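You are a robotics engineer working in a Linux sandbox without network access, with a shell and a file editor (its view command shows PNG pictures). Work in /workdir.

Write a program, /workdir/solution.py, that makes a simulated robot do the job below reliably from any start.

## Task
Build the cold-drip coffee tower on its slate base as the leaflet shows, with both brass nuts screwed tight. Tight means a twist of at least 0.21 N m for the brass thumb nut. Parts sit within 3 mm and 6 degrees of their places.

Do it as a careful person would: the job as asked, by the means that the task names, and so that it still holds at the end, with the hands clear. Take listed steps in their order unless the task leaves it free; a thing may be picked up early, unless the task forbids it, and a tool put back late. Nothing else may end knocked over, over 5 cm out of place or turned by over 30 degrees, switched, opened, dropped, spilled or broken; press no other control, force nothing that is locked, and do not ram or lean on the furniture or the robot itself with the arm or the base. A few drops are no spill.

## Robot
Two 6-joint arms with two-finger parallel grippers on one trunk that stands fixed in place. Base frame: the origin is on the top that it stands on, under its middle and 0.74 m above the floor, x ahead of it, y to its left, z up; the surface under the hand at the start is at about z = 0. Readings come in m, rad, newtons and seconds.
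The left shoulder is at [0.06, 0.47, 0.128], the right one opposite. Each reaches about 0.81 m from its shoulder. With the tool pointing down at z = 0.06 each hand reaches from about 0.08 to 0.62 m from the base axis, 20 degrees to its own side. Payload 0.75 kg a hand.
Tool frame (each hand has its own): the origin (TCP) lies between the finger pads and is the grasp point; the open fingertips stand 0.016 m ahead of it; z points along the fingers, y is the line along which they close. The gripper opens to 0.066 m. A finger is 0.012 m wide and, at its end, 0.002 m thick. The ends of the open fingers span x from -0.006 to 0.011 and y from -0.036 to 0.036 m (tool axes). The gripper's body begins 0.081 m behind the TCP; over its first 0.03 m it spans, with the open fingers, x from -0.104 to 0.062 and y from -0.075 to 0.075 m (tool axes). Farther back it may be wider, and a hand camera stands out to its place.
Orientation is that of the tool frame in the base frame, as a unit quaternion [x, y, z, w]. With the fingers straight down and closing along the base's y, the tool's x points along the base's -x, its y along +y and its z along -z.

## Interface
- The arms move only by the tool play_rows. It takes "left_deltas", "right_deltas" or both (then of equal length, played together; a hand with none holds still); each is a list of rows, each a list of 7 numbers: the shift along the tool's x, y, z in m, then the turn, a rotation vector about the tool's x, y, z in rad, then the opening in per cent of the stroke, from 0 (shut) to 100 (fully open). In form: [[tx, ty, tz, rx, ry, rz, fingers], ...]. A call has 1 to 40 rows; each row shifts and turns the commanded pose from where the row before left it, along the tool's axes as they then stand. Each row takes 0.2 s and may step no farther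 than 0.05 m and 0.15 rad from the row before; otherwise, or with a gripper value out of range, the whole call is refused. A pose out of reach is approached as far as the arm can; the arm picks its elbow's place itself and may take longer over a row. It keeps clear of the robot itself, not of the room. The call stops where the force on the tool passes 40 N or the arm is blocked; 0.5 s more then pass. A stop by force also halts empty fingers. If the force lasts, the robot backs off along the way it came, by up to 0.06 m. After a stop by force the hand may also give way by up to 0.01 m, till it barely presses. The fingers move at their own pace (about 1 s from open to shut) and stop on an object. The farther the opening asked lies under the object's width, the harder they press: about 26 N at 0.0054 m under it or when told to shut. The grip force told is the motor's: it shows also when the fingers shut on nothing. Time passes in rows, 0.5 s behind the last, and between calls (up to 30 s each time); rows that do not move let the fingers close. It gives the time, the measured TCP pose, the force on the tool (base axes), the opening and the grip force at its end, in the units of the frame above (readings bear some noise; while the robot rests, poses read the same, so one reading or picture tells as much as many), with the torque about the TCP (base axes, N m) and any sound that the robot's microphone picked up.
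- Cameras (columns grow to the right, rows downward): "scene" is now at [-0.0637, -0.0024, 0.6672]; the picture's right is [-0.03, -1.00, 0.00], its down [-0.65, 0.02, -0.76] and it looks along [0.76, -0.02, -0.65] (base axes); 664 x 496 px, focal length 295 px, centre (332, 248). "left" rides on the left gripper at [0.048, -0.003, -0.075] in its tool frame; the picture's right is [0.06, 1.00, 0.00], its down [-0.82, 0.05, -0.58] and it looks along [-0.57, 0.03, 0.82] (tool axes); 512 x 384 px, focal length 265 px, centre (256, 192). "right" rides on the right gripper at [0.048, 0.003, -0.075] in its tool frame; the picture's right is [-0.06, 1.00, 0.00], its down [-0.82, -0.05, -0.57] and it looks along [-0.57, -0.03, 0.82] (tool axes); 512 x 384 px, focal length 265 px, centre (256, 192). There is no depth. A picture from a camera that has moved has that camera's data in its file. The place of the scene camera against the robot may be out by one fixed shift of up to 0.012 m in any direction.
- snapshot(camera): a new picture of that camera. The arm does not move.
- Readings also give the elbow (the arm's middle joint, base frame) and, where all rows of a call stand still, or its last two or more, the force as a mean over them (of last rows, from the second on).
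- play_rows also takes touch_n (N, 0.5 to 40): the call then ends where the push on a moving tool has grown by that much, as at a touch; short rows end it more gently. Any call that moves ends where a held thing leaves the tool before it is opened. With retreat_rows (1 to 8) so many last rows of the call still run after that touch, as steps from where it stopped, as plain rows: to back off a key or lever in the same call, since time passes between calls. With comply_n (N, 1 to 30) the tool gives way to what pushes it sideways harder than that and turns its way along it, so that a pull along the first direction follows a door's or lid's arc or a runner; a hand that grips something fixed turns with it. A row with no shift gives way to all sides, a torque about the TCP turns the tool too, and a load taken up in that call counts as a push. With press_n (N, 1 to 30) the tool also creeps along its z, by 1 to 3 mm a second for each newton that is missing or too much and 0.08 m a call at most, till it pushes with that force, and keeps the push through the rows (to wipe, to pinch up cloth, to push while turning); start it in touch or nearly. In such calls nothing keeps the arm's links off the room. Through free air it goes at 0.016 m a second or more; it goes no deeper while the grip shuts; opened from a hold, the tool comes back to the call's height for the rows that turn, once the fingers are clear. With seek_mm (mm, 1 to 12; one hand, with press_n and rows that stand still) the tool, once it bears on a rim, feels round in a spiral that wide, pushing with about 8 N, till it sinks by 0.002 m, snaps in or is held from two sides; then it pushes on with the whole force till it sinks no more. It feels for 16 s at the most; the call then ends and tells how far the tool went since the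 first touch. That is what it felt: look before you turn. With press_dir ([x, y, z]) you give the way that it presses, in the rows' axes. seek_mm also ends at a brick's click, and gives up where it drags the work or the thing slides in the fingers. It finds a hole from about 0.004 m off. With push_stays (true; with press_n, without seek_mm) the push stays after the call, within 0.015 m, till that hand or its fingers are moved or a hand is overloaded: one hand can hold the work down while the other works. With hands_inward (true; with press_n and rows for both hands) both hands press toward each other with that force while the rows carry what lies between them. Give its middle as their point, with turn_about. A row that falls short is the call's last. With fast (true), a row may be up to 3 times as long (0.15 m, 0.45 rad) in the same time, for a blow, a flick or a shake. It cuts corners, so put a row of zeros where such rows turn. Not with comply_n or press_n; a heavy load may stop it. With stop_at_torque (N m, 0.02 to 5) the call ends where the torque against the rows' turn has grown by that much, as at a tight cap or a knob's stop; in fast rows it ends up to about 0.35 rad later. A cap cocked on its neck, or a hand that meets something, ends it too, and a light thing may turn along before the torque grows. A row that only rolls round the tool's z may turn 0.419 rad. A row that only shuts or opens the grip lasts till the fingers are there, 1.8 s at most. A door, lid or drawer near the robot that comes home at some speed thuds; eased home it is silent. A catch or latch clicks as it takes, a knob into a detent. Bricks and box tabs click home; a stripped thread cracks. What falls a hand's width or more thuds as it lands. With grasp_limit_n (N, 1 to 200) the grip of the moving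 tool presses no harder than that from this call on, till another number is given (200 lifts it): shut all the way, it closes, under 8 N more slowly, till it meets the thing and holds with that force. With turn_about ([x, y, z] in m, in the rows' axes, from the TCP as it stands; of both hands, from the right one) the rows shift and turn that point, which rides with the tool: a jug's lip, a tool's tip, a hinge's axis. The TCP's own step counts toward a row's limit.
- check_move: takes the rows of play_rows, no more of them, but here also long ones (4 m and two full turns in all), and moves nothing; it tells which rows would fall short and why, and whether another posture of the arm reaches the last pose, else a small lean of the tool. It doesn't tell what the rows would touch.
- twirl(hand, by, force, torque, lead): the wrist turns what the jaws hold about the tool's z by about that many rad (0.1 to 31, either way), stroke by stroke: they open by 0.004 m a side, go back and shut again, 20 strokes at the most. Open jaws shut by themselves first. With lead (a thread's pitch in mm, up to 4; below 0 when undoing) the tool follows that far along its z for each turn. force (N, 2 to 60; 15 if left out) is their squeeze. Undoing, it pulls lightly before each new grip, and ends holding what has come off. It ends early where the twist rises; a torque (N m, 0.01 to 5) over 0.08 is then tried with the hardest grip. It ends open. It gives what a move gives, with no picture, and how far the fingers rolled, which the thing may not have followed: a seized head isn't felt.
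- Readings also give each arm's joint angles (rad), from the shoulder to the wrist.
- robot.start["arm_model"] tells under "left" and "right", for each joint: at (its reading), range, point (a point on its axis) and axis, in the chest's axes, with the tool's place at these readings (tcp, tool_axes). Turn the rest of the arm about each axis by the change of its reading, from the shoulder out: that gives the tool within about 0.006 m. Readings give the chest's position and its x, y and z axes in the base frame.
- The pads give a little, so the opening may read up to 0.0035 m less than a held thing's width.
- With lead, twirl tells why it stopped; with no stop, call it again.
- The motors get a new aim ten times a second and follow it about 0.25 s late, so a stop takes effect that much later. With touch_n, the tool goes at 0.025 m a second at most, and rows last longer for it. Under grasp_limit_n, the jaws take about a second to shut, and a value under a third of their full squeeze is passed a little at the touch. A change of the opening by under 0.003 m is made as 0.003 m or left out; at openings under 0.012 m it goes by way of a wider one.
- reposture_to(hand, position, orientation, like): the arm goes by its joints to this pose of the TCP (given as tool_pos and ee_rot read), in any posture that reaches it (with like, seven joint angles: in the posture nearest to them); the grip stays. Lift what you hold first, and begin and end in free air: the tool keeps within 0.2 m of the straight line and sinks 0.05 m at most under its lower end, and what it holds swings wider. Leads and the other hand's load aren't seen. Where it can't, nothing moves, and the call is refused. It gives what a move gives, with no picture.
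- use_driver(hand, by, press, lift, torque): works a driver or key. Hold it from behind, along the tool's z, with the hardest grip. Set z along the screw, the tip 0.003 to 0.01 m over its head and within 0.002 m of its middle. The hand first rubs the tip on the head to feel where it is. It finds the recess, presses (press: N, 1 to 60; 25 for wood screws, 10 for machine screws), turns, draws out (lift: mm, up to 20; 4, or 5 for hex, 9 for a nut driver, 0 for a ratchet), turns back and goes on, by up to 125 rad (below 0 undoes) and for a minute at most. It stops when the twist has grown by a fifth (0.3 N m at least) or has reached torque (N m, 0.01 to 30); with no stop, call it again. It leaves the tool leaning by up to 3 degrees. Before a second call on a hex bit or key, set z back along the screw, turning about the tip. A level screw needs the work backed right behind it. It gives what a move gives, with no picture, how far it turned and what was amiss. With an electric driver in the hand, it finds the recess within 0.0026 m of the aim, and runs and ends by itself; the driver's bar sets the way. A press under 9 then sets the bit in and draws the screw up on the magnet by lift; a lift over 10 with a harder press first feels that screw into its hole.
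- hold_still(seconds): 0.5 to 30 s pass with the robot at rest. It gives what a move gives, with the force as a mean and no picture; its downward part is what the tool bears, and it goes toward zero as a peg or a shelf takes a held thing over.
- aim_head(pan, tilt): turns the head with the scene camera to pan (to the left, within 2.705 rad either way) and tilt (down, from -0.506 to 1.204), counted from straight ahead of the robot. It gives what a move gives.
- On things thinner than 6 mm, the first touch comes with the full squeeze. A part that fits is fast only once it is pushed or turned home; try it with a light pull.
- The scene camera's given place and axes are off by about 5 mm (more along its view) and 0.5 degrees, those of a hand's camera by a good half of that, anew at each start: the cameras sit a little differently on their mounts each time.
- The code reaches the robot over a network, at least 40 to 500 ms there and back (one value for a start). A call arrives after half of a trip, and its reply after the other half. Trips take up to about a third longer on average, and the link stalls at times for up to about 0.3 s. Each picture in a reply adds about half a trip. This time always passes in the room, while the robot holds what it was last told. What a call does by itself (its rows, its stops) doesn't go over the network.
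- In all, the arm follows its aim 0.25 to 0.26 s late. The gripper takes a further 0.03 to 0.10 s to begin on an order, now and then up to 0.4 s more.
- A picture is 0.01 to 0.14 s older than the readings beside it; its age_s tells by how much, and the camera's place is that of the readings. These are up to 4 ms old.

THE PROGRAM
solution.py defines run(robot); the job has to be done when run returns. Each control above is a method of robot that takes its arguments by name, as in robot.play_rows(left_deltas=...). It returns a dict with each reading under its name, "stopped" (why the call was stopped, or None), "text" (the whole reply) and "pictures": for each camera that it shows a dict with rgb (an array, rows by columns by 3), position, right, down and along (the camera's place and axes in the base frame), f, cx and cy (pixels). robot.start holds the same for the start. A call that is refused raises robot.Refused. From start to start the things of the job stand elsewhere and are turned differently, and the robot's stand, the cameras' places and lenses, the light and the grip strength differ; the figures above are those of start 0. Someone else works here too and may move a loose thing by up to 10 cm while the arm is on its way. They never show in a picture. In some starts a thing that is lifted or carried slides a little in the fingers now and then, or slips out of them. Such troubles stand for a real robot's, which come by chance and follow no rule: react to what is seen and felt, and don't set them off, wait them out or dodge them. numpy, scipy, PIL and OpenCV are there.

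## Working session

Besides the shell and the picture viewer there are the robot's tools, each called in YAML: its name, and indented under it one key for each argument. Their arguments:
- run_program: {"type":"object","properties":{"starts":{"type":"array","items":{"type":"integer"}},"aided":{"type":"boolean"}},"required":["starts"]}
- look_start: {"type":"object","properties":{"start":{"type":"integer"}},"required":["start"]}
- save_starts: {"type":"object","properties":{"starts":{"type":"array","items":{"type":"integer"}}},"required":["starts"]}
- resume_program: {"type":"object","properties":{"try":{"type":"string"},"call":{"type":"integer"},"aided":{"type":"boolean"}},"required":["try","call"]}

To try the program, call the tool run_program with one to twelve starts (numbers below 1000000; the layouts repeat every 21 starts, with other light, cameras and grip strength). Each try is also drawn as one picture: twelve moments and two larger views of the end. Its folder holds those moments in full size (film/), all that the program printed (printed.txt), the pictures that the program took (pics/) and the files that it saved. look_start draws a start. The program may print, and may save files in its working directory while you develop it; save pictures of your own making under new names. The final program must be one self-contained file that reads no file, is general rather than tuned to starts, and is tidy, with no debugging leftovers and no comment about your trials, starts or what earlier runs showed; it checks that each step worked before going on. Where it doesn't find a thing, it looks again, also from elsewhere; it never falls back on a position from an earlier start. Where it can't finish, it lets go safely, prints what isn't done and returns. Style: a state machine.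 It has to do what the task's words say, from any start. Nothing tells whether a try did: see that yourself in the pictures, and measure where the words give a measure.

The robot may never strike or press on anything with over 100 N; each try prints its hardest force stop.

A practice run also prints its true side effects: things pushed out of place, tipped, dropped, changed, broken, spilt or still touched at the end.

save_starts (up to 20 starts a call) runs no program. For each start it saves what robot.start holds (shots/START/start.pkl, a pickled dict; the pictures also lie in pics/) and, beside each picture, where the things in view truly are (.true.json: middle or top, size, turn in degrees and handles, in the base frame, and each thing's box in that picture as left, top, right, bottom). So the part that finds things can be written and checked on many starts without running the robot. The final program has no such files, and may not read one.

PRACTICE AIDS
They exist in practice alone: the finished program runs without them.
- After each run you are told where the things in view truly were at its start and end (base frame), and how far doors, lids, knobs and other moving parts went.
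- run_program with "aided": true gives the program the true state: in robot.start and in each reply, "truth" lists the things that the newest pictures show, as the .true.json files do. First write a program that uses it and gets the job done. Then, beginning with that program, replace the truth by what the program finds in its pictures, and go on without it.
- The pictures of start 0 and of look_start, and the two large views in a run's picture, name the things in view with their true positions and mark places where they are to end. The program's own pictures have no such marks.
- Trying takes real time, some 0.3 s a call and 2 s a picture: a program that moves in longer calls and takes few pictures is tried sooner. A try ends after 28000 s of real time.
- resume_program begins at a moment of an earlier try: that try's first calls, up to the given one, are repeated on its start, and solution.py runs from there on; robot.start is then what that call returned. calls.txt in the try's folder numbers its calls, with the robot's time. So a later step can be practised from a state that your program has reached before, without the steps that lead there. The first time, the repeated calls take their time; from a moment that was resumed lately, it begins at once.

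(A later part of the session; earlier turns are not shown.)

View /workdir/v/a.png

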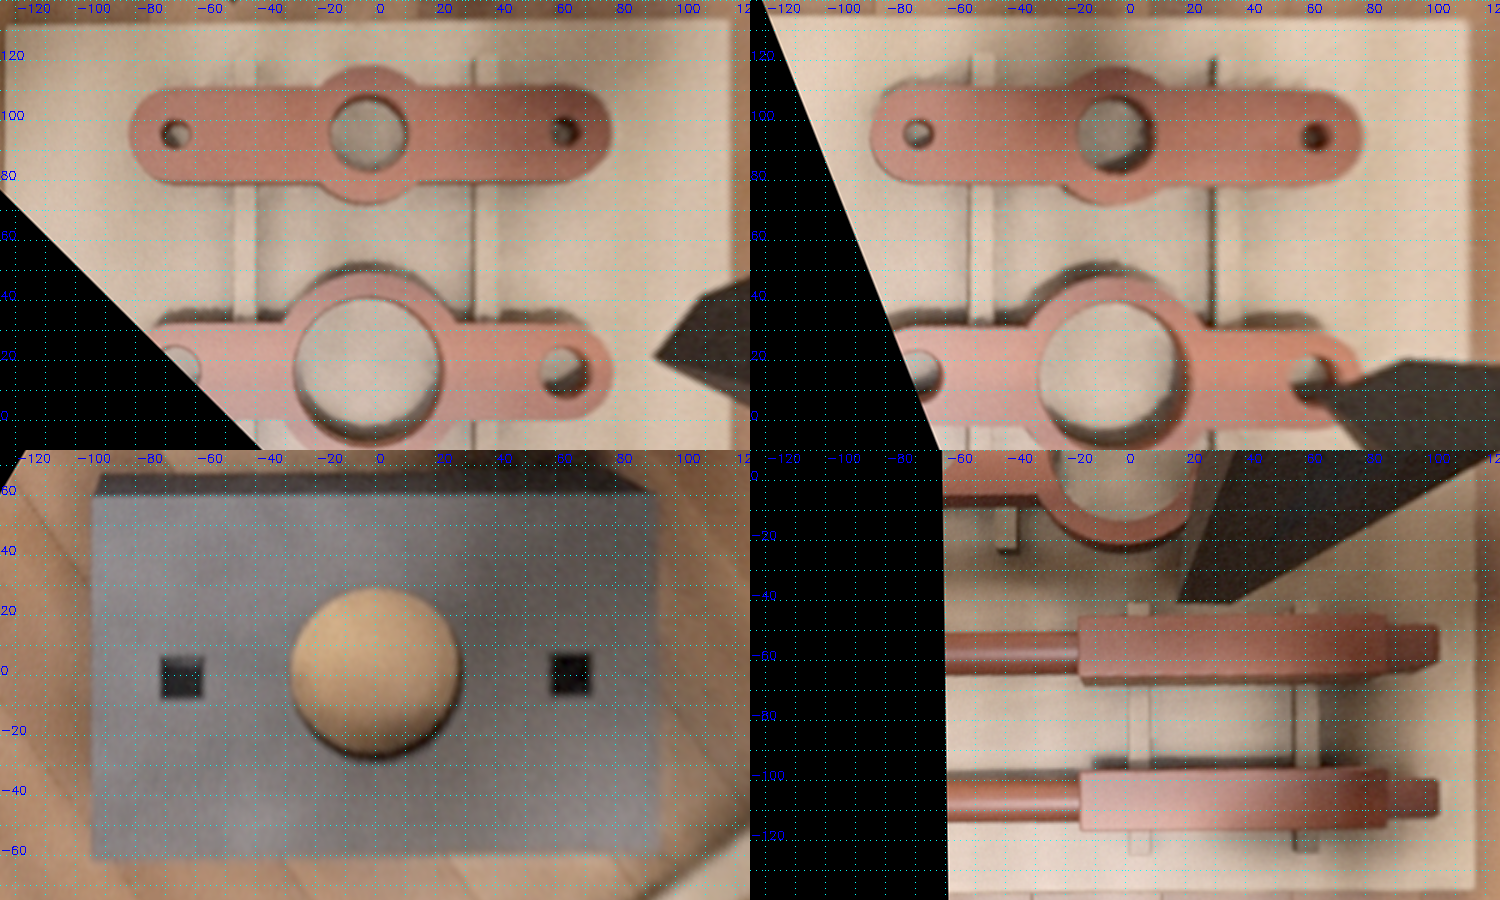

